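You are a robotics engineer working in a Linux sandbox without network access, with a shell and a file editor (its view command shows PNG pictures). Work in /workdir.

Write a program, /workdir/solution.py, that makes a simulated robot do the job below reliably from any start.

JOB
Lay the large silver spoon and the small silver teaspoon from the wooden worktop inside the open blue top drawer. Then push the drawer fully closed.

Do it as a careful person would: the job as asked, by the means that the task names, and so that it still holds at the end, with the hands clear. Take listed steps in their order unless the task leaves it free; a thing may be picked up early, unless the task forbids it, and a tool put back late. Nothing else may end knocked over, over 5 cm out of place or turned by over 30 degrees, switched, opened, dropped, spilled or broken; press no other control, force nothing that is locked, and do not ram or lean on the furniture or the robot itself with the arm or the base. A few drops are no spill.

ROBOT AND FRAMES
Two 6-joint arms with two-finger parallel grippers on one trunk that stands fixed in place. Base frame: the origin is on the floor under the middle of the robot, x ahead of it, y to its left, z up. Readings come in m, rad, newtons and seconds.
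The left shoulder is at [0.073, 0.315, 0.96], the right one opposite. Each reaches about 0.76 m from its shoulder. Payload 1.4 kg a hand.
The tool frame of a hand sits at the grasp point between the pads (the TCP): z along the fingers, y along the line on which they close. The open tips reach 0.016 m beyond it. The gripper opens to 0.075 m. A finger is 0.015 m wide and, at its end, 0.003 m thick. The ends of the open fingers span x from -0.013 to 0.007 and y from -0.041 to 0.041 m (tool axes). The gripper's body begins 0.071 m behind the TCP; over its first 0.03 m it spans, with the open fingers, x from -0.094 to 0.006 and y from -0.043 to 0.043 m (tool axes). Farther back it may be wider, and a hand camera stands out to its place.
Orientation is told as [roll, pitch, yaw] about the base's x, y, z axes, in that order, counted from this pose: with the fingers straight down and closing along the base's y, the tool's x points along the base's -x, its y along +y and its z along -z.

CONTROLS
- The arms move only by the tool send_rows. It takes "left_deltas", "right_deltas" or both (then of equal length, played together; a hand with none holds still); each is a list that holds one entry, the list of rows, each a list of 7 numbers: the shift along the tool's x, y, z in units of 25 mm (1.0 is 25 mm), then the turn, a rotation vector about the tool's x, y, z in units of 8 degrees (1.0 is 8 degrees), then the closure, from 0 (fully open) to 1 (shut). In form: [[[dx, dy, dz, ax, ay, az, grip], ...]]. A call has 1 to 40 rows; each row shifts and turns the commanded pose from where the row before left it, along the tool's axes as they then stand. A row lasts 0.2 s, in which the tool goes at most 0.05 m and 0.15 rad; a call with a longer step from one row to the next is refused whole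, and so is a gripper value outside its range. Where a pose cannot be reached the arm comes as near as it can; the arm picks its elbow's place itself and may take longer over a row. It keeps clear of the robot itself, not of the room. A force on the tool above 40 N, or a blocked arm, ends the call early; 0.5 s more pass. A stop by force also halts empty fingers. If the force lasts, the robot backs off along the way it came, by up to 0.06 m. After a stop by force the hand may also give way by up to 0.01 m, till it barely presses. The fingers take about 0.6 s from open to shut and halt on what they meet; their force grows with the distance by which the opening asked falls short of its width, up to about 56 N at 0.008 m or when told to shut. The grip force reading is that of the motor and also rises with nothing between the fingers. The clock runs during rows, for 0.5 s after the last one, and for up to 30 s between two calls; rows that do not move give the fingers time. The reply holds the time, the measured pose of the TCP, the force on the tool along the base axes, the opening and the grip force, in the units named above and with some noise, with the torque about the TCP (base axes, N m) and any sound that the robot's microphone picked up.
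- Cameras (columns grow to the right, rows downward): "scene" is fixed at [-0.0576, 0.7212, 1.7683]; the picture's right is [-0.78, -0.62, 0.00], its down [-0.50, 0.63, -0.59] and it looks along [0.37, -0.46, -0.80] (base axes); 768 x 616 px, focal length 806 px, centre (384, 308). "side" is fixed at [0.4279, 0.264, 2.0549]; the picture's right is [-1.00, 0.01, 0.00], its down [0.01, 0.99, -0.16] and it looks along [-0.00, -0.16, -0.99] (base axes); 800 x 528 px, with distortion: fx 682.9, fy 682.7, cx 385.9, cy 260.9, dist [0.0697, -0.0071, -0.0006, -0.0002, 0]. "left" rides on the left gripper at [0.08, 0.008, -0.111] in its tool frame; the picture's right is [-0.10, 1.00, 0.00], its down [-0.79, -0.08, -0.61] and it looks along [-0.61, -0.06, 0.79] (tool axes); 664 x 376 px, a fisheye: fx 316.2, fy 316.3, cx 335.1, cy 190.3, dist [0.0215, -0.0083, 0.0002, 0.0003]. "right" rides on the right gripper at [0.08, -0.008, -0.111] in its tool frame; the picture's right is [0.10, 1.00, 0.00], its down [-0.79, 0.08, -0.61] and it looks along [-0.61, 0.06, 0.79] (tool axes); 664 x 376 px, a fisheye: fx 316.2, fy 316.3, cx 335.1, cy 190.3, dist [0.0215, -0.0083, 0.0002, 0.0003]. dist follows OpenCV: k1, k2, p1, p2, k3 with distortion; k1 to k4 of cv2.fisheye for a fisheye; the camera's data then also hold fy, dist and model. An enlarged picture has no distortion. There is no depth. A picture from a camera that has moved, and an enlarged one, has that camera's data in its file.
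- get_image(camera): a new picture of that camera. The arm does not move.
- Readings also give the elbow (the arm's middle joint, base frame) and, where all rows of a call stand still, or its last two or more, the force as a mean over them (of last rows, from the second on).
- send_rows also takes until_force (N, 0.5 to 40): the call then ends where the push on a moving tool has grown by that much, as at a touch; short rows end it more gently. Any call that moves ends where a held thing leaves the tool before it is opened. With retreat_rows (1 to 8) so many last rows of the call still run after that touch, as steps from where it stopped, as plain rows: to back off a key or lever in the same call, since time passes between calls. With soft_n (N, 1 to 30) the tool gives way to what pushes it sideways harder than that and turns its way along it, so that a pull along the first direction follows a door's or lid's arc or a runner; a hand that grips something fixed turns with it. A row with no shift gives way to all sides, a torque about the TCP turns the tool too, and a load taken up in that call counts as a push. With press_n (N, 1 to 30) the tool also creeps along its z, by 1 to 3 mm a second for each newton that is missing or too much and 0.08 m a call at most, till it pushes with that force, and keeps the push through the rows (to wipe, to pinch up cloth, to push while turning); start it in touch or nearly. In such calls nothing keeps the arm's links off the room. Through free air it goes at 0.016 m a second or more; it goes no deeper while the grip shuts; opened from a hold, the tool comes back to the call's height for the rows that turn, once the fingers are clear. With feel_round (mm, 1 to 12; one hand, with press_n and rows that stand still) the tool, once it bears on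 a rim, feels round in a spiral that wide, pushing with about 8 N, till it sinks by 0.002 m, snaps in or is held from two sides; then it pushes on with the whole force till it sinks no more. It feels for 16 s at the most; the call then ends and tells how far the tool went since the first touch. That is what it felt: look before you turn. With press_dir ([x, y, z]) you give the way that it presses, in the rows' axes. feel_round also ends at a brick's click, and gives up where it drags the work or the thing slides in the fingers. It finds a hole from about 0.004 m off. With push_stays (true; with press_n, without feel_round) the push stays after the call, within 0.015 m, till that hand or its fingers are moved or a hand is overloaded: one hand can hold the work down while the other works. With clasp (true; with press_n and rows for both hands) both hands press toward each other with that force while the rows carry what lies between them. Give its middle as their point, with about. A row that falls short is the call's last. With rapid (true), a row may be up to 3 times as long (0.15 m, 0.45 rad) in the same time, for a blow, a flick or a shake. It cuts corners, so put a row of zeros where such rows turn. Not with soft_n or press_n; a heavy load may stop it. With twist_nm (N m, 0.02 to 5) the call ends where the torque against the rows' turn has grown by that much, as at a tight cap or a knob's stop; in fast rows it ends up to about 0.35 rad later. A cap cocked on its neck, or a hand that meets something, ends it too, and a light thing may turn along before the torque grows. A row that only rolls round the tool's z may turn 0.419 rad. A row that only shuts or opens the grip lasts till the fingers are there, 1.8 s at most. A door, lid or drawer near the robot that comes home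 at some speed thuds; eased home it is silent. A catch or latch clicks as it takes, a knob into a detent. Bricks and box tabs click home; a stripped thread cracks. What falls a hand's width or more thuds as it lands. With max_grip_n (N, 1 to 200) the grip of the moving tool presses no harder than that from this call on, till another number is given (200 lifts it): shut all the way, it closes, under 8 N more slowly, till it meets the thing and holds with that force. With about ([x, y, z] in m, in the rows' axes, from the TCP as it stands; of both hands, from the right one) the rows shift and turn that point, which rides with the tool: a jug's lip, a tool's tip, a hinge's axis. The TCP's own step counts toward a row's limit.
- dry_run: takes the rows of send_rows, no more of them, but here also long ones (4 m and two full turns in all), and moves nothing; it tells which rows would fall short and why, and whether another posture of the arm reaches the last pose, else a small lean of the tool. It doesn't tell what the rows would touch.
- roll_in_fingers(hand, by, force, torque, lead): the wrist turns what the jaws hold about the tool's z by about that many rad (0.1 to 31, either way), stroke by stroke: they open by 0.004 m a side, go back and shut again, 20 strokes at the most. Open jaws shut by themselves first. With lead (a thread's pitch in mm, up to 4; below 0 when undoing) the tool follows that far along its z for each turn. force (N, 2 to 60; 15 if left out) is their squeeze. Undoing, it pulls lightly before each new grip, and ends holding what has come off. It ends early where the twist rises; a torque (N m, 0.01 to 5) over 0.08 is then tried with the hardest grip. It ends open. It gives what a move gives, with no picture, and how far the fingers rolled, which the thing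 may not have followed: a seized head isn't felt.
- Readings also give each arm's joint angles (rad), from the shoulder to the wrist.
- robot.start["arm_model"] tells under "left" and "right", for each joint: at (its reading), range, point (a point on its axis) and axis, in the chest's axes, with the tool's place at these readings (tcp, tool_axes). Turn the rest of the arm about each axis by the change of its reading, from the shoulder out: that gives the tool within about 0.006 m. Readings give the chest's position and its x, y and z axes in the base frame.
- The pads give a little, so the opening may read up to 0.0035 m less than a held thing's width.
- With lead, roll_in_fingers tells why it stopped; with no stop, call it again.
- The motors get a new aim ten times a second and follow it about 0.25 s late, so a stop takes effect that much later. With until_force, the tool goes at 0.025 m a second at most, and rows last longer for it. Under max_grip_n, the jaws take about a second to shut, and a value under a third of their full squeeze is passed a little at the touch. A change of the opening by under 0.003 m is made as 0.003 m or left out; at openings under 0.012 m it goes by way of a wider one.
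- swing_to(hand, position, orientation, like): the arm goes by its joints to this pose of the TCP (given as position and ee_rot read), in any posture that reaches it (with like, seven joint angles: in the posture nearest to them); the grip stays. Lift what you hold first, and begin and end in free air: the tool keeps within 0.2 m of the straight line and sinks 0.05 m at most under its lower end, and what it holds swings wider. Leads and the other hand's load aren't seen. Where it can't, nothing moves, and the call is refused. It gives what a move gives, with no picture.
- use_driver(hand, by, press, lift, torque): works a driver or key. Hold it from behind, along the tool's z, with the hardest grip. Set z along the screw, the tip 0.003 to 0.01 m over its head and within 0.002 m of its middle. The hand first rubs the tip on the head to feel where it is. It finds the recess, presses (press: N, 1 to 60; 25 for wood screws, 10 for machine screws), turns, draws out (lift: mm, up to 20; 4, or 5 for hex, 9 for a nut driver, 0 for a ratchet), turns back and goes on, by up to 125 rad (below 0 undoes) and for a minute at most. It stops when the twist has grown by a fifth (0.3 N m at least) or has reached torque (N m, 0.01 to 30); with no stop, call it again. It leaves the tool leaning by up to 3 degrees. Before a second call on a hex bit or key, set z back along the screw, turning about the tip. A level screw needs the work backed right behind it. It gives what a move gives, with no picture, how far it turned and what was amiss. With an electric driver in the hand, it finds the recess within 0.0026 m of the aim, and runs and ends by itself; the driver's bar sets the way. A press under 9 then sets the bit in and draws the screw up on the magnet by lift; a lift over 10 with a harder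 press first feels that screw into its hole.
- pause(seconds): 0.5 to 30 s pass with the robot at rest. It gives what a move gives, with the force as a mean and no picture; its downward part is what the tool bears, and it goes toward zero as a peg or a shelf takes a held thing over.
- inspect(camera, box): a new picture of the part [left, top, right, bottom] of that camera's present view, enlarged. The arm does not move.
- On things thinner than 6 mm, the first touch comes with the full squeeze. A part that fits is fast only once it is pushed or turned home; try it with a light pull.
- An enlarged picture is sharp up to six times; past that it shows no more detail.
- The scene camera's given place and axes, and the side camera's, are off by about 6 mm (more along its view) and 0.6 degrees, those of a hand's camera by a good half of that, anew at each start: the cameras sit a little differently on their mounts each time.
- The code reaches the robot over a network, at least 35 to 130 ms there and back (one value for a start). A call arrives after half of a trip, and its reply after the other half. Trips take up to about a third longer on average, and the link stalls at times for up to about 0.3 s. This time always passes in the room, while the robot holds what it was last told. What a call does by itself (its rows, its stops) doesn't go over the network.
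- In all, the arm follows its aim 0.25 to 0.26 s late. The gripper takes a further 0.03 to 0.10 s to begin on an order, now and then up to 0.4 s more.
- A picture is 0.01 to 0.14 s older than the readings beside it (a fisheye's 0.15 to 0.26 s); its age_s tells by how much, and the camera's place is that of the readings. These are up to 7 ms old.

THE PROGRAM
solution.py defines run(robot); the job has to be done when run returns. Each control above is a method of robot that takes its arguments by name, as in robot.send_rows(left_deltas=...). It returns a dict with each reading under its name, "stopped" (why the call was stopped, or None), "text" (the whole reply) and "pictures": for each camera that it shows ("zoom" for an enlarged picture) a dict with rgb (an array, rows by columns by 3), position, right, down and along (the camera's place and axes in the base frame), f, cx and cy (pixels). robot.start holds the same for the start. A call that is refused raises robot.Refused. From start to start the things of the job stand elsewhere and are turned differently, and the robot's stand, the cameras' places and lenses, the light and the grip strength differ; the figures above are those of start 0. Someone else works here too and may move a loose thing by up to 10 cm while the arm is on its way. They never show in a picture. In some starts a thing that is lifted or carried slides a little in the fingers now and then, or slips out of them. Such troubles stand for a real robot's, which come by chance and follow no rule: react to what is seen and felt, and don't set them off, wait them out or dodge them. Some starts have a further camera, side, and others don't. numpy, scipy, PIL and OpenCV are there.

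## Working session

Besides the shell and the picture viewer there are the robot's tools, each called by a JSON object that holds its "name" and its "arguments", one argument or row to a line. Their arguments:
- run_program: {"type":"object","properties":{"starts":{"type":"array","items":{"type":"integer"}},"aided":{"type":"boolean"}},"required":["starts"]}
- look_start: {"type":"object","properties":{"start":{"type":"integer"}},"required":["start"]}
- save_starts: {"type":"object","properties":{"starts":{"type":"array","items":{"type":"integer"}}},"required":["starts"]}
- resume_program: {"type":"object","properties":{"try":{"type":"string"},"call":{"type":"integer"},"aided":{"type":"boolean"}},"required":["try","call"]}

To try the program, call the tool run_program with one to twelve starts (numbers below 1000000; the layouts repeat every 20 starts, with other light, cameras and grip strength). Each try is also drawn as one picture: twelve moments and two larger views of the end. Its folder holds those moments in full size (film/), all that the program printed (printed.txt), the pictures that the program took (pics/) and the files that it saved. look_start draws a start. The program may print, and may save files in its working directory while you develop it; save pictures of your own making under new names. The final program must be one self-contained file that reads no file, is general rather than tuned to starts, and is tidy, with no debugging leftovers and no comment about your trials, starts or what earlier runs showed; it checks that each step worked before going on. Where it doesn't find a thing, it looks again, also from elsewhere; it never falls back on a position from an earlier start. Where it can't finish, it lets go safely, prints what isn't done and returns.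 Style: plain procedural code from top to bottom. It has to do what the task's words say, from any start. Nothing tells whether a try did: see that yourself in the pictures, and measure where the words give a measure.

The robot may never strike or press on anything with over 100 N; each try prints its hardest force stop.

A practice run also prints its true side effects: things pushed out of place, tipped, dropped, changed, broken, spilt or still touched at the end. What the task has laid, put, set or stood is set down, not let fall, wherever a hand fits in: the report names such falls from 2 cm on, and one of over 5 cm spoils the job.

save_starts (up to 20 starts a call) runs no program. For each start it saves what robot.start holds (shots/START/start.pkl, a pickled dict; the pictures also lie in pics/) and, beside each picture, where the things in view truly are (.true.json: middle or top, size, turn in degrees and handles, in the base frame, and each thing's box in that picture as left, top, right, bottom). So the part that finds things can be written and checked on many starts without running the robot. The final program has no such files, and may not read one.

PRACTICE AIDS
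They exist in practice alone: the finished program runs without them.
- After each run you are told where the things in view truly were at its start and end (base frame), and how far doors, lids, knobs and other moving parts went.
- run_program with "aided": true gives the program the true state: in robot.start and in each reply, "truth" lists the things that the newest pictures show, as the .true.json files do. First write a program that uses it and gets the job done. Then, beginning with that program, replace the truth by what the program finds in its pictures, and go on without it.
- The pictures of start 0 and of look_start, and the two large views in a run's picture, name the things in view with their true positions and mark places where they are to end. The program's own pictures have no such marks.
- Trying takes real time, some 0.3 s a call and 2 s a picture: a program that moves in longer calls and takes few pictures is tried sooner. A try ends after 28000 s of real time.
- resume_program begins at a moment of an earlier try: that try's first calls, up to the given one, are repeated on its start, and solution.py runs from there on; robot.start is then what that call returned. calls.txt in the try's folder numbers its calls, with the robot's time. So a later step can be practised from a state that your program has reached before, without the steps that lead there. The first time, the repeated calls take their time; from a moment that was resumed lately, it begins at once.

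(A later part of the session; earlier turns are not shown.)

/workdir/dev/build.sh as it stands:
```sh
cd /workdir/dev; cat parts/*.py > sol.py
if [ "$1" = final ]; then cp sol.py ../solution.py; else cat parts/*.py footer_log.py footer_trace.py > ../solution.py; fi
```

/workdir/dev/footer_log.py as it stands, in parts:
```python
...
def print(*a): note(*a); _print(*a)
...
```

```bash
cd /workdir; sed -n 1030,1345p solution.py
```

```text
# ---------------------------------------------------------------- looking around

# Places (u, v) at which the hand's camera looks for spoons, the likeliest first.
WORKTOP_PLACES = [(-0.12, 0.09), (-0.25, 0.08), (-0.03, 0.13), (-0.17, 0.18), (-0.36, 0.12)]
DRAWER_PLACES = [(-0.1, -0.1), (-0.22, -0.1), (0.08, -0.12), (-0.15, -0.2), (-0.1, -0.01)]


def draw_in(arm, kitchen):
    """Fold the arm, its camera facing the drawer."""
    travel(arm, kitchen, folded(azimuth_of(to_base(kitchen, [0, kitchen.front / 2, 0]))))


def locate_drawer(arm):
    """The kitchen's place on which the hand's camera and another picture agree best, or None.
    The hand's fit is the one used, unless its picture does not show the worktop's edge."""
    best, best_score, earlier = None, 0.07, []
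    for camera in [name for name in ("scene", "side", "scene", "left") if name in arm.robot.start["pictures"]]:
        if best and (best_score > 0.11 or camera == "left"):
            break
        cam = take_picture(arm.robot, camera)
        guess = find_kitchen(cam)
        draw_in(arm, guess)
        view = look(arm, guess)
        score, kitchen = fit_kitchen(view, guess, 0.14, 0.042)
        agreeing = [other for other in [guess, *earlier] if np.linalg.norm(other.origin - kitchen.origin) < 0.05]
        if agreeing and score > best_score:
            if edge_shows(view, kitchen):
                best, best_score = kitchen, score
            elif edge_shows(cam, agreeing[0]):
                best, best_score = agreeing[0], score
        earlier += [guess, kitchen]
    return best


def worktop_area():
    return np.array([[-0.52, -0.02, WORKTOP_Z + 0.004], [0.1, 0.28, WORKTOP_Z + 0.004]])


def drawer_area(kitchen):
    return np.array([[-0.25, kitchen.front + 0.03, DRAWER_FLOOR_Z + 0.004], [0.25, 0.035, DRAWER_FLOOR_Z + 0.004]])


def fits_in_view(arm, kitchen, area, target, heading):
    """Look at a target from along a heading: the fits of spoons in an area."""
    joints = plan_view(kitchen, np.append(target[:2], area[0, 2]), heading)
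    if joints is None:
        return []
    set_opening(arm, FULL_OPENING)
    travel(arm, kitchen, joints)
    return find_spoons(look(arm, kitchen), kitchen, area)


def fits_from_afar(arm, kitchen, area):
    """The fits of spoons in an area by the fixed cameras. Those off the worktop's edge
    or at the sink are left out, as the rims there look alike."""
    draw_in(arm, kitchen)
    fits = []
    for camera in ("scene", "side"):
        if camera in arm.robot.start["pictures"]:
            cam = take_picture(arm.robot, camera)
            shown = fit_kitchen(cam, kitchen, 0.035, 0.028)[1]
            fits += [spoon for spoon in find_spoons(cam, shown, area)
                     if not on_worktop(spoon) or np.all(to_kitchen(shown, spoon.centre)[:2] > [SINK_U, 0.0])]
    return fits


def search(arm, kitchen, area, known, afar, least=GOOD):
    """Look at one place of an area after another until the spoons not yet known show clearly.
    With afar, the fixed cameras then look for those that are still missing."""
    fits, found = [], {}
    for place in WORKTOP_PLACES if area[0, 2] > DRAWER_WALL_Z else DRAWER_PLACES:
        if len(known) + sum(spoon.score > CLEAR for spoon in found.values()) == len(SPOON_LENGTHS):
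            break
        target = to_base(kitchen, [*place, area[0, 2]])
        fits += fits_in_view(arm, kitchen, area, target, azimuth_of(target))
        found = best_fits(fits, known, GOOD)
    if afar and len(known | found) < len(SPOON_LENGTHS):
        found |= best_fits(fits_from_afar(arm, kitchen, area), known | found, CLEAR)
    return found | best_fits(fits, known | found, least)


# ---------------------------------------------------------------- handling a spoon

def hover_over(arm, kitchen, spoon, pose_for, repeats):
    """Steer the hand by its camera to just above a pose on the spoon.

    Returns the spoon as it was last seen, or None if it is no longer there.
    One that has been found in the same place again and again may show more faintly."""
    position, rotation = pose_for(spoon)
    if not travel(arm, kitchen, joints_for(carry_end(position), arm.twist.T @ rotation)[0]):
        return None
    for _ in range(3):
        if not settle_at(arm, position + HOVER * UP, rotation):
            return None
        spoon = track_spoon(look(arm, kitchen), kitchen, spoon, 0.004)
        # The worktop's edge alone looks like one side of a handle.
        least = (0.38 if by_edge(kitchen, spoon, -0.25) else 0.25) * 0.75 ** min(repeats, 2)
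        if max(spoon.bowl, (spoon.end + spoon.stem) / 2) < least:
            return None
        position, rotation = pose_for(spoon)
        if np.linalg.norm((position - read_position(arm))[:2]) < 0.007:
            break
    return spoon


def land(arm, position, rotation):
    """Come down at a pose until the fingertips touch."""
    return settle_at(arm, position + 0.022 * UP, rotation) and lower_to_touch(arm, position[2])


def lift(arm, all_the_way=True):
    """Take the hand straight up off the floor, and on to carrying height if all_the_way."""
    position = np.append(arm.position[:2], min(read_position(arm)[2], CARRY_Z - 0.05))
    stops = [position + 0.05 * UP, carry_end(position)] if all_the_way else [position + 0.05 * UP]
    return follow(arm, [(stop, arm.rotation) for stop in stops], speed=0.08, rest=1)


def grip_spoon(arm, kitchen, spoon, grasp, repeats):
    """Set the fingers down on both sides of the handle and shut them. True if they hold it."""
    def pose_for(spoon):
        return grasp_pose(kitchen, spoon, grasp.along, grasp.turn, grasp.lean)

    set_opening(arm, grasp.opening)
    spoon = hover_over(arm, kitchen, spoon, pose_for, repeats)
    for slack in (1.0, 1.3, 2.0):
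        if spoon is None or not land(arm, *pose_for(spoon)):
            return False
        view = look(arm, kitchen)
        position = view["tool"][0]
        spoon.centre[2] += position[2] - pose_for(spoon)[0][2]
        fit = track_spoon(view, kitchen, spoon, 0.002)
        shows = np.median([fit.end, fit.stem, fit.bowl])
        if shows < 0.08:
            return False
        if shows > 0.3:
            spoon = fit
        along, across, _ = np.abs(level_axes(spoon.yaw) @ (pose_for(spoon)[0] - position))
        if along < 0.06 * spoon.length * slack and across < 0.002 * slack + grasp.play:
            set_opening(arm, 0.0)
            return holding(arm)
        lift(arm, all_the_way=False)
    return False


def set_down(arm, kitchen, spoon, grasp, position, rotation):
    """Lift the held spoon, carry it low to a pose and lower it. True if it comes to rest there."""
    lifted = lift(arm) or (holding(arm) and lift(arm))
    return (lifted
            and follow(arm, plan_carry(arm, kitchen, spoon, grasp, position, rotation), speed=0.1)
            and follow(arm, [(position + 0.04 * UP, arm.twist.T @ rotation)], speed=0.1, rest=1)
            and lower_to_touch(arm, position[2])
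            and holding(arm) and read_position(arm)[2] < position[2] + 0.025)


def lay_spoon(arm, kitchen, spoon, grasp):
    """Set the held spoon down in the drawer or, if the way is barred, back where it lay.
    True if it stayed in the fingers until the drawer's floor bore it."""
    taken_at = read_position(arm), arm.twist @ arm.rotation
    drop = WORKTOP_Z - DRAWER_FLOOR_Z if on_worktop(spoon) else 0.0
    position = np.append(grasp.place.position[:2], taken_at[0][2] - drop)
    on_floor = set_down(arm, kitchen, spoon, grasp, position, grasp.place.rotation)
    if not on_floor and holding(arm) and not set_down(arm, kitchen, spoon, grasp, *taken_at) and holding(arm):
        lower_to_touch(arm, position[2])
    set_opening(arm, grasp.opening)
    return on_floor


def rake_spoon(arm, kitchen, spoon, rake, repeats):
    """Press the shut fingertips on a spoon and draw it nearer."""
    def pose_for(spoon):
        return rake_pose(spoon, rake.along, rake.beyond, rake.rotation)

    set_opening(arm, 0.0)
    spoon = hover_over(arm, kitchen, spoon, pose_for, repeats)
    if spoon is not None and land(arm, *pose_for(spoon)):
        shift(arm, rake.pull, speed=0.05)


def plan_step(arm, kitchen, spoon, known, tried):
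    """What to do with a spoon: a grasp or else a rake (the other is None), and its cost.
    Earlier attempts at the place where it lies add to the cost."""
    others = [other for other in known.values() if other.name != spoon.name]
    repeats = sum(other.name == spoon.name and np.linalg.norm(other.centre - spoon.centre) < 0.02 for other in tried)
    grasp = plan_grasp(arm, kitchen, spoon, others)
    cost = grasp.cost if grasp else np.inf
    rake = plan_rake(arm, kitchen, spoon, others, repeats) if cost > 14 else None
    if rake:
        grasp, cost = None, 14 + rake.cost
    return SimpleNamespace(spoon=spoon, grasp=grasp, rake=rake, repeats=repeats, cost=cost + 5 * repeats)


def work_on_spoon(arm, kitchen, lying, laid, let_go, tried):
    """Look closely at the handiest of the lying spoons, then draw it nearer or lay it in the drawer.

    If it leaves the fingers at the drawer, let_go notes whether it was set down.
    It counts as laid once it is seen there after that."""
    known = {**lying, **laid}
    step = min((plan_step(arm, kitchen, spoon, known, tried) for spoon in lying.values()), key=lambda step: step.cost)
    name = step.spoon.name
    area = worktop_area() if on_worktop(step.spoon) else drawer_area(kitchen)
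    heading = step.spoon.yaw + step.grasp.turn if step.grasp else azimuth_of(step.spoon.centre)
    fits = fits_in_view(arm, kitchen, area, step.spoon.centre, heading)
    sure = step.spoon.score > CLEAR
    seen = best_fits(fits, laid, GOOD if sure else FAINT)
    if name in seen:
        step = plan_step(arm, kitchen, seen[name], known, tried)
    tried.append(step.spoon)
    if name not in seen and not sure:
        return
    if step.rake:
        rake_spoon(arm, kitchen, step.spoon, step.rake, step.repeats)
    gripped = step.grasp and grip_spoon(arm, kitchen, step.spoon, step.grasp, step.repeats)
    on_floor = gripped and lay_spoon(arm, kitchen, step.spoon, step.grasp)
    if gripped and abs(to_kitchen(kitchen, arm.position)[0]) < FRONT_HALF:
        let_go[name] = on_floor
    lift(arm)
    if on_floor:
        place = step.grasp.place.spoon
        fits = fits_in_view(arm, kitchen, drawer_area(kitchen), place.centre, place.yaw + step.grasp.turn)
        seen = best_fits(fits, laid)
        if name in seen:
            laid[name] = seen[name]


def lay_spoons(arm, kitchen):
    """Get both spoons into the drawer; one that falls in is taken up again and set down.
    Returns the names of those that did not get as far as the drawer.

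    Each vain search makes the next one more thorough. A spoon that the hand never brought to the
    drawer is believed to be there only if it shows clearly and the fixed cameras miss it on the worktop."""
    laid, let_go, tried, vain_searches = {}, {}, [], 0
    for _ in range(30):
        afar = vain_searches > 0
        least = FAINT if vain_searches > 1 and len(let_go) < len(SPOON_LENGTHS) else GOOD
        lying, fallen = search(arm, kitchen, worktop_area(), laid, afar, least), {}
        let_go = {name: rested for name, rested in let_go.items() if name not in lying}
        for name, spoon in search(arm, kitchen, drawer_area(kitchen), laid | lying, afar).items():
            if name in let_go or (afar and spoon.score > CLEAR):
                rested = let_go.setdefault(name, False)
                retakes = sum(other.name == name and not on_worktop(other) for other in tried)
                retake = not rested and retakes < 8 and plan_step(arm, kitchen, spoon, laid, tried).cost < np.inf
                (fallen if retake else laid)[name] = spoon
        if fallen or lying:
            work_on_spoon(arm, kitchen, fallen or lying, laid, let_go, tried)
        else:
            vain_searches += 1
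        if len(laid) == len(SPOON_LENGTHS) or vain_searches == 3:
            break
    for name, rested in let_go.items():
        if name not in laid:
            print(f"Not sure: the {name} left the fingers at the drawer and was not seen again.")
        elif not rested:
            print(f"Not done: the {name} is in the drawer but was not set down, and could not be taken up again.")
        else:
            print(f"The {name} lies in the drawer.")
    return [name for name in SPOON_LENGTHS if name not in let_go]


# ---------------------------------------------------------------- shutting the drawer

def push_home(arm, kitchen):
    """Push on in small steps until the drawer gives no more. True if it stopped at its shut place."""
    inward, clicked = kitchen.axes[1], "click" in arm.reading["text"]
    for _ in range(24):
        before = read_position(arm)
        pushing = shift(arm, 0.006 * inward, speed=0.02)
        clicked |= "click" in arm.reading["text"]
        position, rotation = tool_pose(arm.reading)
        lag, progress = (arm.position - position) @ inward, (position - before) @ inward
        if not pushing or (progress < 0.003 and lag > (0.014 if clicked else 0.034)):
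            break
    gap = SHUT_V - to_kitchen(kitchen, position + rotation @ FINGER_TIP)[1]
    return abs(gap) < (0.025 if clicked else 0.008)


def shut_drawer(arm, kitchen, poses):
    """Push the drawer's face with the shut fingertips, then take the hand away. True if it is shut."""
    inward = kitchen.axes[1]
    position, rotation = poses[0]
    run_up = [(position - PUSH_RUN_UP * inward + height * UP, rotation) for height in (PUSH_DROP, 0.0)]
    set_opening(arm, 0.0)
    if not travel(arm, kitchen, joints_for(*run_up[0])[0]):
        return False
    shut = False
    if follow(arm, run_up[1:], speed=0.1):
        follow(arm, poses[:-1] + [(poses[-1][0] - 0.025 * inward, poses[-1][1])], speed=0.06)
        shut = push_home(arm, kitchen)
        way_back = [pose for pose in poses[::-1] if (pose[0] - read_position(arm)) @ inward < -0.01]
        follow(arm, way_back + run_up[1:], speed=0.12)
    follow(arm, run_up[:1], speed=0.12)
    return shut


# ---------------------------------------------------------------- the job

def run(robot):
    """Find the drawer, lay the spoons in it, shut it and draw the hand back."""
    arm = make_arm(robot)
    shift(arm, max(1.0 - arm.position[2], 0.0) * UP)
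    kitchen = locate_drawer(arm)
    if kitchen is None:
        print("Not done: the open drawer was not found; nothing was moved.")
        return
    missing = lay_spoons(arm, kitchen)
    if missing:
        print(f"Not done: the {' and the '.join(missing)} could not be laid in the drawer, which is left open.")
    elif any(shut_drawer(arm, kitchen, poses) for poses in plan_pushes(kitchen)[:3]):
        print("The drawer is shut.")
    else:
        print("Not done: the drawer could not be pushed shut.")
    travel(arm, kitchen, folded(azimuth_of(arm.position)))
```

```bash
cd /workdir; grep -nE "pickle|truth|GAIN|_dropped|open\(|imwrite|\.save" solution.py; python -m pyflakes solution.py 2>&1 | head; awk 'length>120' solution.py | wc -l
python - <<'E'
import ast,re,collections
src=open('/workdir/solution.py').read()
t=ast.parse(src)
names=collections.Counter(n.id for n in ast.walk(t) if isinstance(n,ast.Name) and isinstance(n.ctx,ast.Load))
for n in t.body:
    if isinstance(n,ast.FunctionDef):
        if not names[n.name]: print('unused func',n.name)
        st={m.id for m in ast.walk(n) if isinstance(m,ast.Name) and isinstance(m.ctx,ast.Store)}|{a.arg for a in n.args.args}
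        ld={m.id for m in ast.walk(n) if isinstance(m,ast.Name) and isinstance(m.ctx,ast.Load)}
        if st-ld-{'_'}: print(n.name,'unused',st-ld-{'_'})
    elif isinstance(n,ast.Assign):
        for m in ast.walk(n.targets[0]):
            if isinstance(m,ast.Name) and not names[m.id]: print('unused const',m.id)
L=src.split('\n')
for i,l in enumerate(L):
    if l.startswith('# -----'): print(i+1, repr(L[i-2][:30]), repr(L[i-1]))
E
tail -c 200 solution.py | cat -A | tail -3
```

```text
python3.13: No module named pyflakes
0
40 '])' ''
54 '' ''
110 '' ''
264 '    return max(fits, key=lambd' ''
366 '' ''
487 '' ''
581 '' ''
780 '' ''
1031 '' ''
1112 '' ''
1289 '' ''
1324 '' ''
    else:$
        print("Not done: the drawer could not be pushed shut.")$
    travel(arm, kitchen, folded(azimuth_of(arm.position)))$
```

```bash
cd /workdir/dev; cp -r parts parts_ctx8; for f in 00_head 20_drawer; do tail -c 40 parts/$f.py | cat -A | tail -3; done; echo >> parts/00_head.py; echo >> parts/20_drawer.py; sh build.sh final; cd ..; python -c "import solution"; rm -rf __pycache__; sed -n '36,44p;262,269p' solution.py; md5sum solution.py
```

```text
5, WORKTOP_Z], [-0.04, 0.3, 0.932]],$
])$
rn max(fits, key=lambda fit: fit[0])[1]$
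    [[0.09, 0.06, WORKTOP_Z], [0.35, 0.62, 1.18]],
    [[-0.15, 0.185, WORKTOP_Z], [-0.04, 0.3, 0.932]],
])


# ---------------------------------------------------------------- general helpers

def combinations(*values):
    return [grid.ravel() for grid in np.meshgrid(*values, indexing="ij")]
    fits = [fit_kitchen(cam, make_kitchen(*guess[1:]), 0.28, 0.014) for guess in guess_kitchens(cam)]
    return max(fits, key=lambda fit: fit[0])[1]


# ---------------------------------------------------------------- the arm's geometry

ARM_BASE = np.array([0.06, 0.30, 0.96])
SHOULDER_OUT, UPPER_ARM, FOREARM, FOREARM_KINK, WRIST_LINK = 0.02, 0.264, 0.2523, 0.2402, 0.074
4b6d427ecf95b0e6e65cb87122bcbc44  solution.py
```

{"name": "run_program", "arguments": {
  "starts": [500,501,502,503,504,505,506,507,508,509]
}}

```text
start 500: the program ran to its end; ended at 211 s after 94 calls; force stops 0; side effects: none; picture: runs/035_start500/film.png
truly, at the start (base frame, m): spoon middle [0.582, 0.353, 0.919], turned 121.0 degrees; top shake counter drawer inside top [0.64, 0.168, 0.76], turned -45.0 degrees; teaspoon middle [0.553, 0.277, 0.917], turned 135.0 degrees; top shake counter drawer middle [0.593, 0.121, 0.778], slid to 0.32 (shut 0.0, open 0.475); gym towel middle [0.543, -0.324, 1.132], its own corners [[0.639, -0.222, 1.019], [0.444, -0.405, 1.032], [0.455, -0.423, 1.026], [0.645, -0.238, 1.037]], 12% lying open; shaker cup middle [0.622, 0.622, 0.985], turned 135.0 degrees
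truly, at the end (base frame, m): spoon middle [0.712, 0.369, 0.769], turned 117.0 degrees; teaspoon middle [0.773, 0.379, 0.767], turned 139.0 degrees; top shake counter drawer middle [0.819, 0.347, 0.778], slid to 0.0 (shut 0.0, open 0.475); gym towel middle [0.543, -0.324, 1.132], its own corners [[0.639, -0.222, 1.019], [0.444, -0.405, 1.032], [0.455, -0.423, 1.026], [0.645, -0.238, 1.037]], 12% lying open
truly, parts that move: top shake counter drawer slides from 0 (shut) to 475 (open) mm: 320 at the start, 0 to 320.1 on the way, 0 at the end; shake mixer power switch slides from 0 (shut) to 16 (open) mm: 0 at the start, 0 to 0 on the way, 0 at the end; second shake counter drawer slides from 0 (shut) to 475 (open) mm: 0 at the start, 0 to 0 on the way, 0 at the end; third shake counter drawer slides from 0 (shut) to 475 (open) mm: 0 at the start, 0 to 0 on the way, 0 at the end
The teaspoon lies in the drawer.
The spoon lies in the drawer.
The drawer is shut.

start 501: the program ran to its end; ended at 167 s after 76 calls; force stops 0; side effects: none; picture: runs/035_start501/film.png
truly, at the start (base frame, m): spoon middle [0.598, 0.363, 0.919], turned 130.0 degrees; top shake counter drawer inside top [0.64, 0.168, 0.76], turned -45.0 degrees; teaspoon middle [0.577, 0.266, 0.917], turned -34.0 degrees; top shake counter drawer middle [0.593, 0.121, 0.778], slid to 0.32 (shut 0.0, open 0.475); gym towel middle [0.543, -0.324, 1.132], its own corners [[0.639, -0.222, 1.019], [0.444, -0.405, 1.032], [0.455, -0.423, 1.026], [0.645, -0.238, 1.037]], 12% lying open; shaker cup middle [0.622, 0.622, 0.985], turned 135.0 degrees
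truly, at the end (base frame, m): spoon middle [0.734, 0.342, 0.769], turned 134.0 degrees; teaspoon middle [0.788, 0.368, 0.767], turned -45.0 degrees; top shake counter drawer middle [0.819, 0.347, 0.778], slid to -0.0 (shut 0.0, open 0.475); gym towel middle [0.543, -0.324, 1.132], its own corners [[0.639, -0.222, 1.019], [0.444, -0.405, 1.032], [0.455, -0.423, 1.026], [0.645, -0.238, 1.037]], 12% lying open
truly, parts that move: top shake counter drawer slides from 0 (shut) to 475 (open) mm: 320 at the start, 0 to 320 on the way, -0 at the end; shake mixer power switch slides from 0 (shut) to 16 (open) mm: 0 at the start, 0 to 0 on the way, 0 at the end; second shake counter drawer slides from 0 (shut) to 475 (open) mm: 0 at the start, 0 to 0 on the way, 0 at the end; third shake counter drawer slides from 0 (shut) to 475 (open) mm: 0 at the start, 0 to 0 on the way, 0 at the end
The teaspoon lies in the drawer.
The spoon lies in the drawer.
The drawer is shut.

start 502: the program ran to its end; ended at 326 s after 147 calls; force stops 0; side effects: none; picture: runs/035_start502/film.png
truly, at the start (base frame, m): spoon middle [0.546, 0.273, 0.919], turned 163.0 degrees; top shake counter drawer inside top [0.64, 0.027, 0.76], turned -45.0 degrees; teaspoon middle [0.553, 0.136, 0.917], turned 135.0 degrees; top shake counter drawer middle [0.593, -0.02, 0.778], slid to 0.32 (shut 0.0, open 0.475); gym towel middle [0.543, -0.465, 1.132], its own corners [[0.639, -0.363, 1.019], [0.444, -0.546, 1.032], [0.455, -0.564, 1.026], [0.645, -0.38, 1.037]], 12% lying open; shaker cup middle [0.622, 0.481, 0.985], turned 135.0 degrees; shaker lid middle [0.622, 0.481, 1.077], turned 135.0 degrees
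truly, at the end (base frame, m): spoon middle [0.721, 0.255, 0.769], turned 135.0 degrees; teaspoon middle [0.744, 0.174, 0.767], turned 136.0 degrees; top shake counter drawer middle [0.819, 0.206, 0.778], slid to -0.0 (shut 0.0, open 0.475); gym towel middle [0.543, -0.465, 1.132], its own corners [[0.639, -0.363, 1.019], [0.444, -0.546, 1.032], [0.455, -0.564, 1.026], [0.645, -0.38, 1.037]], 12% lying open
truly, parts that move: top shake counter drawer slides from 0 (shut) to 475 (open) mm: 320 at the start, 0 to 320 on the way, -0 at the end; shake mixer power switch slides from 0 (shut) to 16 (open) mm: 0 at the start, 0 to 0 on the way, 0 at the end; second shake counter drawer slides from 0 (shut) to 475 (open) mm: 0 at the start, 0 to 0 on the way, 0 at the end; third shake counter drawer slides from 0 (shut) to 475 (open) mm: 0 at the start, 0 to 0 on the way, 0 at the end
The spoon lies in the drawer.
The teaspoon lies in the drawer.
The drawer is shut.

start 503: the program ran to its end; ended at 186 s after 86 calls; force stops 0; side effects: none; picture: runs/035_start503/film.png
truly, at the start (base frame, m): spoon middle [0.634, 0.229, 0.919], turned 146.0 degrees; top shake counter drawer inside top [0.64, 0.027, 0.76], turned -45.0 degrees; teaspoon middle [0.648, 0.104, 0.917], turned -47.0 degrees; top shake counter drawer middle [0.593, -0.02, 0.778], slid to 0.32 (shut 0.0, open 0.475); gym towel middle [0.543, -0.465, 1.132], its own corners [[0.639, -0.363, 1.019], [0.444, -0.546, 1.032], [0.455, -0.564, 1.026], [0.645, -0.38, 1.037]], 12% lying open; shaker cup middle [0.622, 0.481, 0.985], turned 135.0 degrees; whey tablet middle [0.73, 0.281, 0.922], turned 135.0 degrees; shaker lid middle [0.622, 0.481, 1.077], turned 135.0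 degrees; whey tablet middle [0.74, 0.243, 0.922], turned -175.0 degrees; whey tablet dish middle [0.746, 0.265, 0.917], turned 135.0 degrees
truly, at the end (base frame, m): spoon middle [0.747, 0.217, 0.769], turned 136.0 degrees; teaspoon middle [0.83, 0.195, 0.767], turned -45.0 degrees; top shake counter drawer middle [0.819, 0.206, 0.778], slid to -0.0 (shut 0.0, open 0.475); gym towel middle [0.543, -0.465, 1.132], its own corners [[0.639, -0.363, 1.019], [0.444, -0.546, 1.032], [0.455, -0.564, 1.026], [0.645, -0.38, 1.037]], 12% lying open
truly, parts that move: top shake counter drawer slides from 0 (shut) to 475 (open) mm: 320 at the start, 0 to 320 on the way, -0 at the end; shake mixer power switch slides from 0 (shut) to 16 (open) mm: 0 at the start, 0 to 0 on the way, 0 at the end; second shake counter drawer slides from 0 (shut) to 475 (open) mm: 0 at the start, 0 to 0 on the way, 0 at the end; third shake counter drawer slides from 0 (shut) to 475 (open) mm: 0 at the start, 0 to 0 on the way, 0 at the end; shake mixer cup holder turns from 0 (shut) to 360 (open) degrees: -0 at the start, -0 to -0 on the way, -0 at the end
The teaspoon lies in the drawer.
The spoon lies in the drawer.
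The drawer is shut.

start 504: the program ran to its end; ended at 960 s after 362 calls; force stops 0; side effects: teaspoon was dropped, not set down; picture: runs/035_start504/film.png
truly, at the start (base frame, m): spoon middle [0.576, 0.387, 0.919], turned -63.0 degrees; top shake counter drawer inside top [0.64, 0.168, 0.76], turned -45.0 degrees; teaspoon middle [0.553, 0.277, 0.917], turned 135.0 degrees; top shake counter drawer middle [0.593, 0.121, 0.778], slid to 0.32 (shut 0.0, open 0.475); gym towel middle [0.543, -0.324, 1.132], its own corners [[0.639, -0.222, 1.019], [0.444, -0.405, 1.032], [0.455, -0.423, 1.026], [0.645, -0.238, 1.037]], 12% lying open; shaker cup middle [0.622, 0.622, 0.985], turned 135.0 degrees
truly, at the end (base frame, m): spoon middle [0.826, 0.338, 0.768], turned -45.0 degrees; teaspoon middle [0.58, 0.441, 0.767], turned 30.0 degrees; top shake counter drawer middle [0.819, 0.347, 0.778], slid to -0.0 (shut 0.0, open 0.475); gym towel middle [0.543, -0.324, 1.132], its own corners [[0.639, -0.222, 1.019], [0.444, -0.405, 1.032], [0.455, -0.423, 1.026], [0.645, -0.238, 1.037]], 12% lying open
truly, parts that move: top shake counter drawer slides from 0 (shut) to 475 (open) mm: 320 at the start, 0 to 320 on the way, -0 at the end; shake mixer power switch slides from 0 (shut) to 16 (open) mm: 0 at the start, 0 to 0 on the way, 0 at the end; second shake counter drawer slides from 0 (shut) to 475 (open) mm: 0 at the start, 0 to 0 on the way, 0 at the end; third shake counter drawer slides from 0 (shut) to 475 (open) mm: 0 at the start, 0 to 0 on the way, 0 at the end
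The spoon lies in the drawer.
Not sure: the teaspoon left the fingers at the drawer and was not seen again.
The drawer is shut.

start 505: the program ran to its end; ended at 166 s after 79 calls; force stops 0; side effects: none; picture: runs/035_start505/film.png
truly, at the start (base frame, m): spoon middle [0.547, 0.227, 0.919], turned 128.0 degrees; top shake counter drawer inside top [0.64, 0.027, 0.76], turned -45.0 degrees; teaspoon middle [0.553, 0.136, 0.917], turned 135.0 degrees; top shake counter drawer middle [0.593, -0.02, 0.778], slid to 0.32 (shut 0.0, open 0.475); gym towel middle [0.543, -0.465, 1.132], its own corners [[0.639, -0.363, 1.019], [0.444, -0.546, 1.032], [0.455, -0.564, 1.026], [0.645, -0.38, 1.037]], 12% lying open; shaker cup middle [0.622, 0.481, 0.985], turned 135.0 degrees; whey tablet middle [0.73, 0.281, 0.922], turned 135.0 degrees; shaker lid middle [0.622, 0.481, 1.077], turned 135.0 degrees; whey tablet middle [0.74, 0.243, 0.922], turned -175.0 degrees; whey tablet dish middle [0.746, 0.265, 0.917], turned 135.0 degrees
truly, at the end (base frame, m): spoon middle [0.764, 0.249, 0.769], turned 134.0 degrees; teaspoon middle [0.732, 0.193, 0.767], turned 134.0 degrees; top shake counter drawer middle [0.819, 0.206, 0.778], slid to -0.0 (shut 0.0, open 0.475); gym towel middle [0.543, -0.465, 1.132], its own corners [[0.639, -0.363, 1.019], [0.444, -0.546, 1.032], [0.455, -0.564, 1.026], [0.645, -0.38, 1.037]], 12% lying open
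truly, parts that move: top shake counter drawer slides from 0 (shut) to 475 (open) mm: 320 at the start, 0 to 320.2 on the way, -0 at the end; shake mixer power switch slides from 0 (shut) to 16 (open) mm: 0 at the start, 0 to 0 on the way, 0 at the end; second shake counter drawer slides from 0 (shut) to 475 (open) mm: 0 at the start, 0 to 0 on the way, 0 at the end; third shake counter drawer slides from 0 (shut) to 475 (open) mm: 0 at the start, 0 to 0 on the way, 0 at the end
The spoon lies in the drawer.
The teaspoon lies in the drawer.
The drawer is shut.

start 506: the program ran to its end; ended at 241 s after 118 calls; force stops 0; side effects: none; picture: runs/035_start506/film.png
truly, at the start (base frame, m): spoon middle [0.553, 0.279, 0.919], turned 150.0 degrees; top shake counter drawer inside top [0.604, 0.062, 0.76], turned -45.0 degrees; teaspoon middle [0.538, 0.166, 0.917], turned -31.0 degrees; top shake counter drawer middle [0.557, 0.015, 0.778], slid to 0.32 (shut 0.0, open 0.475); gym towel middle [0.508, -0.43, 1.132], its own corners [[0.603, -0.328, 1.019], [0.409, -0.511, 1.032], [0.42, -0.529, 1.026], [0.61, -0.344, 1.037]], 12% lying open; shaker cup middle [0.587, 0.516, 0.985], turned 135.0 degrees; shaker lid middle [0.587, 0.516, 1.077], turned 135.0 degrees; shaker cup middle [0.672, 0.46, 0.985], turned 135.0 degrees
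truly, at the end (base frame, m): spoon middle [0.734, 0.261, 0.769], turned 149.0 degrees; teaspoon middle [0.729, 0.185, 0.767], turned -46.0 degrees; top shake counter drawer middle [0.784, 0.241, 0.778], slid to -0.0 (shut 0.0, open 0.475); gym towel middle [0.508, -0.43, 1.132], its own corners [[0.603, -0.328, 1.019], [0.409, -0.511, 1.032], [0.42, -0.529, 1.026], [0.61, -0.344, 1.037]], 12% lying open
truly, parts that move: top shake counter drawer slides from 0 (shut) to 475 (open) mm: 320 at the start, 0 to 320 on the way, -0 at the end; shake mixer power switch slides from 0 (shut) to 16 (open) mm: 0 at the start, 0 to 0 on the way, 0 at the end; second shake counter drawer slides from 0 (shut) to 475 (open) mm: 0 at the start, 0 to 0 on the way, 0 at the end; shake mixer cup holder turns from 0 (shut) to 360 (open) degrees: -0 at the start, -0 to -0 on the way, -0 at the end; third shake counter drawer slides from 0 (shut) to 475 (open) mm: 0 at the start, 0 to 0 on the way, 0 at the end
The spoon lies in the drawer.
The teaspoon lies in the drawer.
The drawer is shut.

start 507: the program ran to its end; ended at 173 s after 80 calls; force stops 0; side effects: none; picture: runs/035_start507/film.png
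truly, at the start (base frame, m): spoon middle [0.623, 0.346, 0.919], turned 137.0 degrees; top shake counter drawer inside top [0.64, 0.168, 0.76], turned -45.0 degrees; teaspoon middle [0.553, 0.277, 0.917], turned 135.0 degrees; top shake counter drawer middle [0.593, 0.121, 0.778], slid to 0.32 (shut 0.0, open 0.475); gym towel middle [0.543, -0.324, 1.132], its own corners [[0.639, -0.222, 1.019], [0.444, -0.405, 1.032], [0.455, -0.423, 1.026], [0.645, -0.238, 1.037]], 12% lying open; shaker cup middle [0.622, 0.622, 0.985], turned 135.0 degrees
truly, at the end (base frame, m): spoon middle [0.756, 0.34, 0.769], turned 135.0 degrees; teaspoon middle [0.794, 0.384, 0.767], turned 134.0 degrees; top shake counter drawer middle [0.819, 0.347, 0.778], slid to -0.0 (shut 0.0, open 0.475); gym towel middle [0.543, -0.324, 1.132], its own corners [[0.639, -0.222, 1.019], [0.444, -0.405, 1.032], [0.455, -0.423, 1.026], [0.645, -0.238, 1.037]], 12% lying open
truly, parts that move: top shake counter drawer slides from 0 (shut) to 475 (open) mm: 320 at the start, 0 to 320 on the way, -0 at the end; shake mixer power switch slides from 0 (shut) to 16 (open) mm: 0 at the start, 0 to 0 on the way, 0 at the end; second shake counter drawer slides from 0 (shut) to 475 (open) mm: 0 at the start, 0 to 0 on the way, 0 at the end; third shake counter drawer slides from 0 (shut) to 475 (open) mm: 0 at the start, 0 to 0 on the way, 0 at the end; shake mixer cup holder turns from 0 (shut) to 360 (open) degrees: -0 at the start, -0 to -0 on the way, -0 at the end
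The teaspoon lies in the drawer.
The spoon lies in the drawer.
The drawer is shut.

start 508: the program ran to its end; ended at 164 s after 77 calls; force stops 0; side effects: none; picture: runs/035_start508/film.png
truly, at the start (base frame, m): spoon middle [0.525, 0.194, 0.919], turned 127.0 degrees; top shake counter drawer inside top [0.604, 0.062, 0.76], turned -45.0 degrees; teaspoon middle [0.535, 0.281, 0.917], turned -41.0 degrees; top shake counter drawer middle [0.557, 0.015, 0.778], slid to 0.32 (shut 0.0, open 0.475); gym towel middle [0.508, -0.43, 1.132], its own corners [[0.603, -0.328, 1.019], [0.409, -0.511, 1.032], [0.42, -0.529, 1.026], [0.61, -0.344, 1.037]], 12% lying open; whey tablet middle [0.694, 0.317, 0.922], turned 135.0 degrees; shaker cup middle [0.587, 0.516, 0.985], turned 135.0 degrees; whey tablet middle [0.705, 0.278, 0.922], turned -175.0 degrees; whey tablet dish middle [0.711, 0.301, 0.917], turned 135.0 degrees; shaker lid middle [0.587, 0.516, 1.077], turned 135.0 degrees; shaker cup middle [0.672, 0.46, 0.985], turned 135.0 degrees; whey tablet middle [0.733, 0.307, 0.922], turned -125.0 degrees
truly, at the end (base frame, m): spoon middle [0.701, 0.232, 0.769], turned 136.0 degrees; teaspoon middle [0.758, 0.257, 0.767], turned -44.0 degrees; top shake counter drawer middle [0.784, 0.241, 0.778], slid to -0.0 (shut 0.0, open 0.475); gym towel middle [0.508, -0.43, 1.132], its own corners [[0.603, -0.328, 1.019], [0.409, -0.511, 1.032], [0.42, -0.529, 1.026], [0.61, -0.344, 1.037]], 12% lying open
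truly, parts that move: top shake counter drawer slides from 0 (shut) to 475 (open) mm: 320 at the start, 0 to 320 on the way, -0 at the end; shake mixer power switch slides from 0 (shut) to 16 (open) mm: 0 at the start, 0 to 0 on the way, 0 at the end; shake mixer cup holder turns from 0 (shut) to 360 (open) degrees: -0 at the start, -0 to -0 on the way, -0 at the end
The teaspoon lies in the drawer.
The spoon lies in the drawer.
The drawer is shut.

start 509: the program ran to its end; ended at 213 s after 99 calls; force stops 0; side effects: none; picture: runs/035_start509/film.png
truly, at the start (base frame, m): spoon middle [0.677, 0.118, 0.919], turned -33.0 degrees; top shake counter drawer inside top [0.71, 0.027, 0.76], turned -45.0 degrees; teaspoon middle [0.735, 0.165, 0.917], turned 138.0 degrees; top shake counter drawer middle [0.663, -0.02, 0.778], slid to 0.32 (shut 0.0, open 0.475); gym towel middle [0.614, -0.465, 1.132], its own corners [[0.709, -0.363, 1.019], [0.515, -0.546, 1.032], [0.526, -0.564, 1.026], [0.716, -0.38, 1.037]], 12% lying open; shaker cup middle [0.693, 0.481, 0.985], turned 135.0 degrees
truly, at the end (base frame, m): spoon middle [0.894, 0.198, 0.768], turned -46.0 degrees; teaspoon middle [0.822, 0.205, 0.767], turned 113.0 degrees; top shake counter drawer middle [0.89, 0.206, 0.778], slid to -0.0 (shut 0.0, open 0.475); gym towel middle [0.614, -0.465, 1.132], its own corners [[0.709, -0.363, 1.019], [0.515, -0.546, 1.032], [0.526, -0.564, 1.026], [0.716, -0.38, 1.037]], 12% lying open
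truly, parts that move: top shake counter drawer slides from 0 (shut) to 475 (open) mm: 320 at the start, 0 to 320 on the way, -0 at the end; shake mixer power switch slides from 0 (shut) to 16 (open) mm: 0 at the start, 0 to 0 on the way, 0 at the end; second shake counter drawer slides from 0 (shut) to 475 (open) mm: 0 at the start, 0 to 0 on the way, 0 at the end; third shake counter drawer slides from 0 (shut) to 475 (open) mm: 0 at the start, 0 to 0 on the way, 0 at the end; shake mixer cup holder turns from 0 (shut) to 360 (open) degrees: -0 at the start, -0 to -0 on the way, -0 at the end
The spoon lies in the drawer.
The teaspoon lies in the drawer.
The drawer is shut.
```

View /workdir/runs/035_start504/film.png

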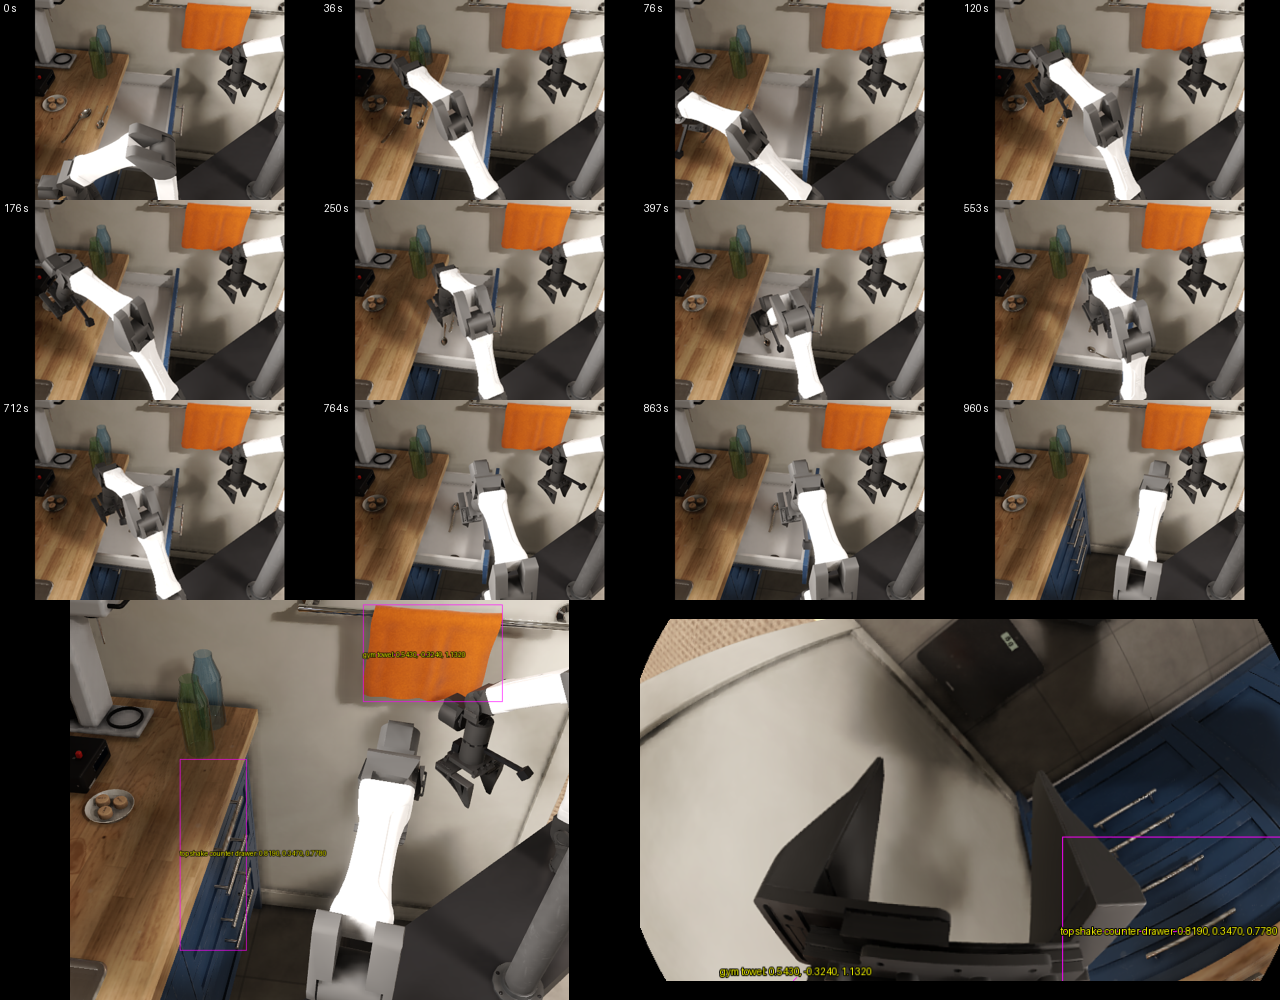

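```bash
cd /workdir/runs/035_start504; ls; ls pics | grep png | head -150 | tr '\n' ' '; head -120 calls.txt | cut -c1-60 | paste - - - 
```

```text
calls.txt
film
film.png
pics
printed.txt
solution.py
000_left.png 000_right.png 000_scene.png 000_side.png 002_scene.png 005_left.png 008_left.png 011_left.png 019_left.png 027_left.png 036_left.png 039_left.png 044_left.png 048_left.png 055_left.png 074_left.png 077_left.png 080_left.png 087_left.png 094_left.png 102_left.png 105_left.png 107_left.png 110_left.png 112_left.png 115_left.png 117_left.png 122_left.png 127_left.png 129_left.png 132_left.png 134_left.png 137_left.png 139_left.png 142_left.png 146_left.png 151_left.png 153_left.png 156_left.png 158_left.png 160_left.png 163_left.png 165_left.png 170_left.png 177_left.png 185_left.png 187_left.png 190_left.png 192_left.png 194_left.png 197_left.png 199_left.png 205_left.png 212_left.png 219_left.png 222_left.png 224_left.png 226_left.png 228_left.png 231_left.png 233_left.png 237_left.png 243_left.png 251_left.png 253_left.png 256_left.png 258_left.png 260_left.png 262_left.png 265_left.png 267_left.png 269_left.png 271_left.png 277_left.png 283_left.png 290_left.png 293_left.png 295_left.png 297_left.png 299_left.png 301_left.png 304_left.png 306_left.png 308_left.png 310_left.png 312_left.png 314_left.png 317_left.png 319_left.png 321_left.png 323_scene.png 324_side.png 326_left.png 328_left.png 330_left.png 332_left.png 335_left.png 337_scene.png 338_side.png 340_left.png 342_left.png 344_left.png 346_left.png 348_left.png 351_scene.png 352_side.png 354_left.png 356_left.png 358_left.png 360_left.png 363_left.png 369_left.png 373_left.png 375_left.png 377_left.png 379_left.png 382_left.png 384_scene.png 385_side.png 387_left.png 389_left.png 391_left.png 393_left.png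 395_left.png 398_scene.png 399_side.png 1 1.8 s send_rows	2 1.9 s get_image	3 12.1 s send_rows
4 12.2 s get_image	5 17.4 s send_rows	6 17.5 s get_image
7 24.7 s send_rows	8 24.8 s get_image	9 31.4 s send_rows
10 33.4 s send_rows	11 34.5 s send_rows	12 35.5 s send_rows
13 36.5 s send_rows	14 36.6 s get_image	15 37.8 s send_rows
16 38.8 s send_rows	17 40.0 s send_rows	18 41.2 s send_rows
19 42.4 s send_rows	20 43.6 s send_rows	21 43.7 s get_image
22 45.5 s send_rows	23 47.6 s send_rows	24 49.2 s send_rows
25 50.4 s send_rows	26 53.1 s send_rows	27 55.9 s send_rows
28 56.0 s get_image	29 63.8 s send_rows	30 63.9 s get_image
31 70.7 s send_rows	32 72.7 s send_rows	33 73.9 s send_rows
34 74.0 s get_image	35 75.2 s send_rows	36 76.4 s send_rows
37 76.5 s get_image	38 77.9 s send_rows	39 79.1 s send_rows
40 80.3 s send_rows	41 81.5 s send_rows	42 82.7 s send_rows
43 82.8 s get_image	44 84.6 s send_rows	45 86.4 s send_rows
46 92.4 s send_rows	47 95.2 s send_rows	48 96.4 s send_rows
49 97.7 s send_rows	50 98.9 s send_rows	51 100.1 s send_rows
52 101.4 s send_rows	53 102.6 s send_rows	54 104.2 s send_rows
55 108.2 s send_rows	56 110.0 s send_rows	57 112.6 s send_rows
58 112.7 s get_image	59 119.9 s send_rows	60 120.0 s get_image
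61 127.5 s send_rows	62 127.6 s get_image	63 133.8 s send_rows
64 136.0 s send_rows	65 137.0 s send_rows	66 138.2 s send_rows
67 139.2 s send_rows	68 139.3 s get_image	69 140.6 s send_rows
70 141.8 s send_rows	71 143.0 s send_rows	72 144.2 s send_rows
73 145.4 s send_rows	74 145.5 s get_image	75 147.3 s send_rows
76 149.3 s send_rows	77 150.9 s send_rows	78 152.1 s send_rows
79 153.9 s send_rows	80 156.7 s send_rows	81 156.8 s get_image
82 162.6 s send_rows	83 162.7 s get_image	84 170.1 s send_rows
85 170.1 s get_image	86 176.1 s send_rows	87 176.2 s get_image
88 182.0 s send_rows	89 182.1 s get_image	90 189.4 s send_rows
91 189.5 s get_image	92 194.3 s send_rows	93 194.4 s get_image
94 199.3 s send_rows	95 202.1 s send_rows	96 204.7 s send_rows
97 204.8 s get_image	98 208.2 s send_rows	99 209.9 s send_rows
100 213.1 s send_rows	101 213.2 s get_image	102 218.9 s send_rows
103 219.1 s get_image	104 224.8 s send_rows	105 224.9 s get_image
106 230.9 s send_rows	107 231.0 s get_image	108 237.0 s send_rows
109 237.1 s get_image	110 244.3 s send_rows	111 244.4 s get_image
112 249.8 s send_rows	113 249.9 s get_image	114 255.0 s send_rows
115 257.8 s send_rows	116 260.4 s send_rows	117 260.5 s get_image
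118 264.1 s send_rows	119 265.9 s send_rows	120 269.1 s send_rows
```

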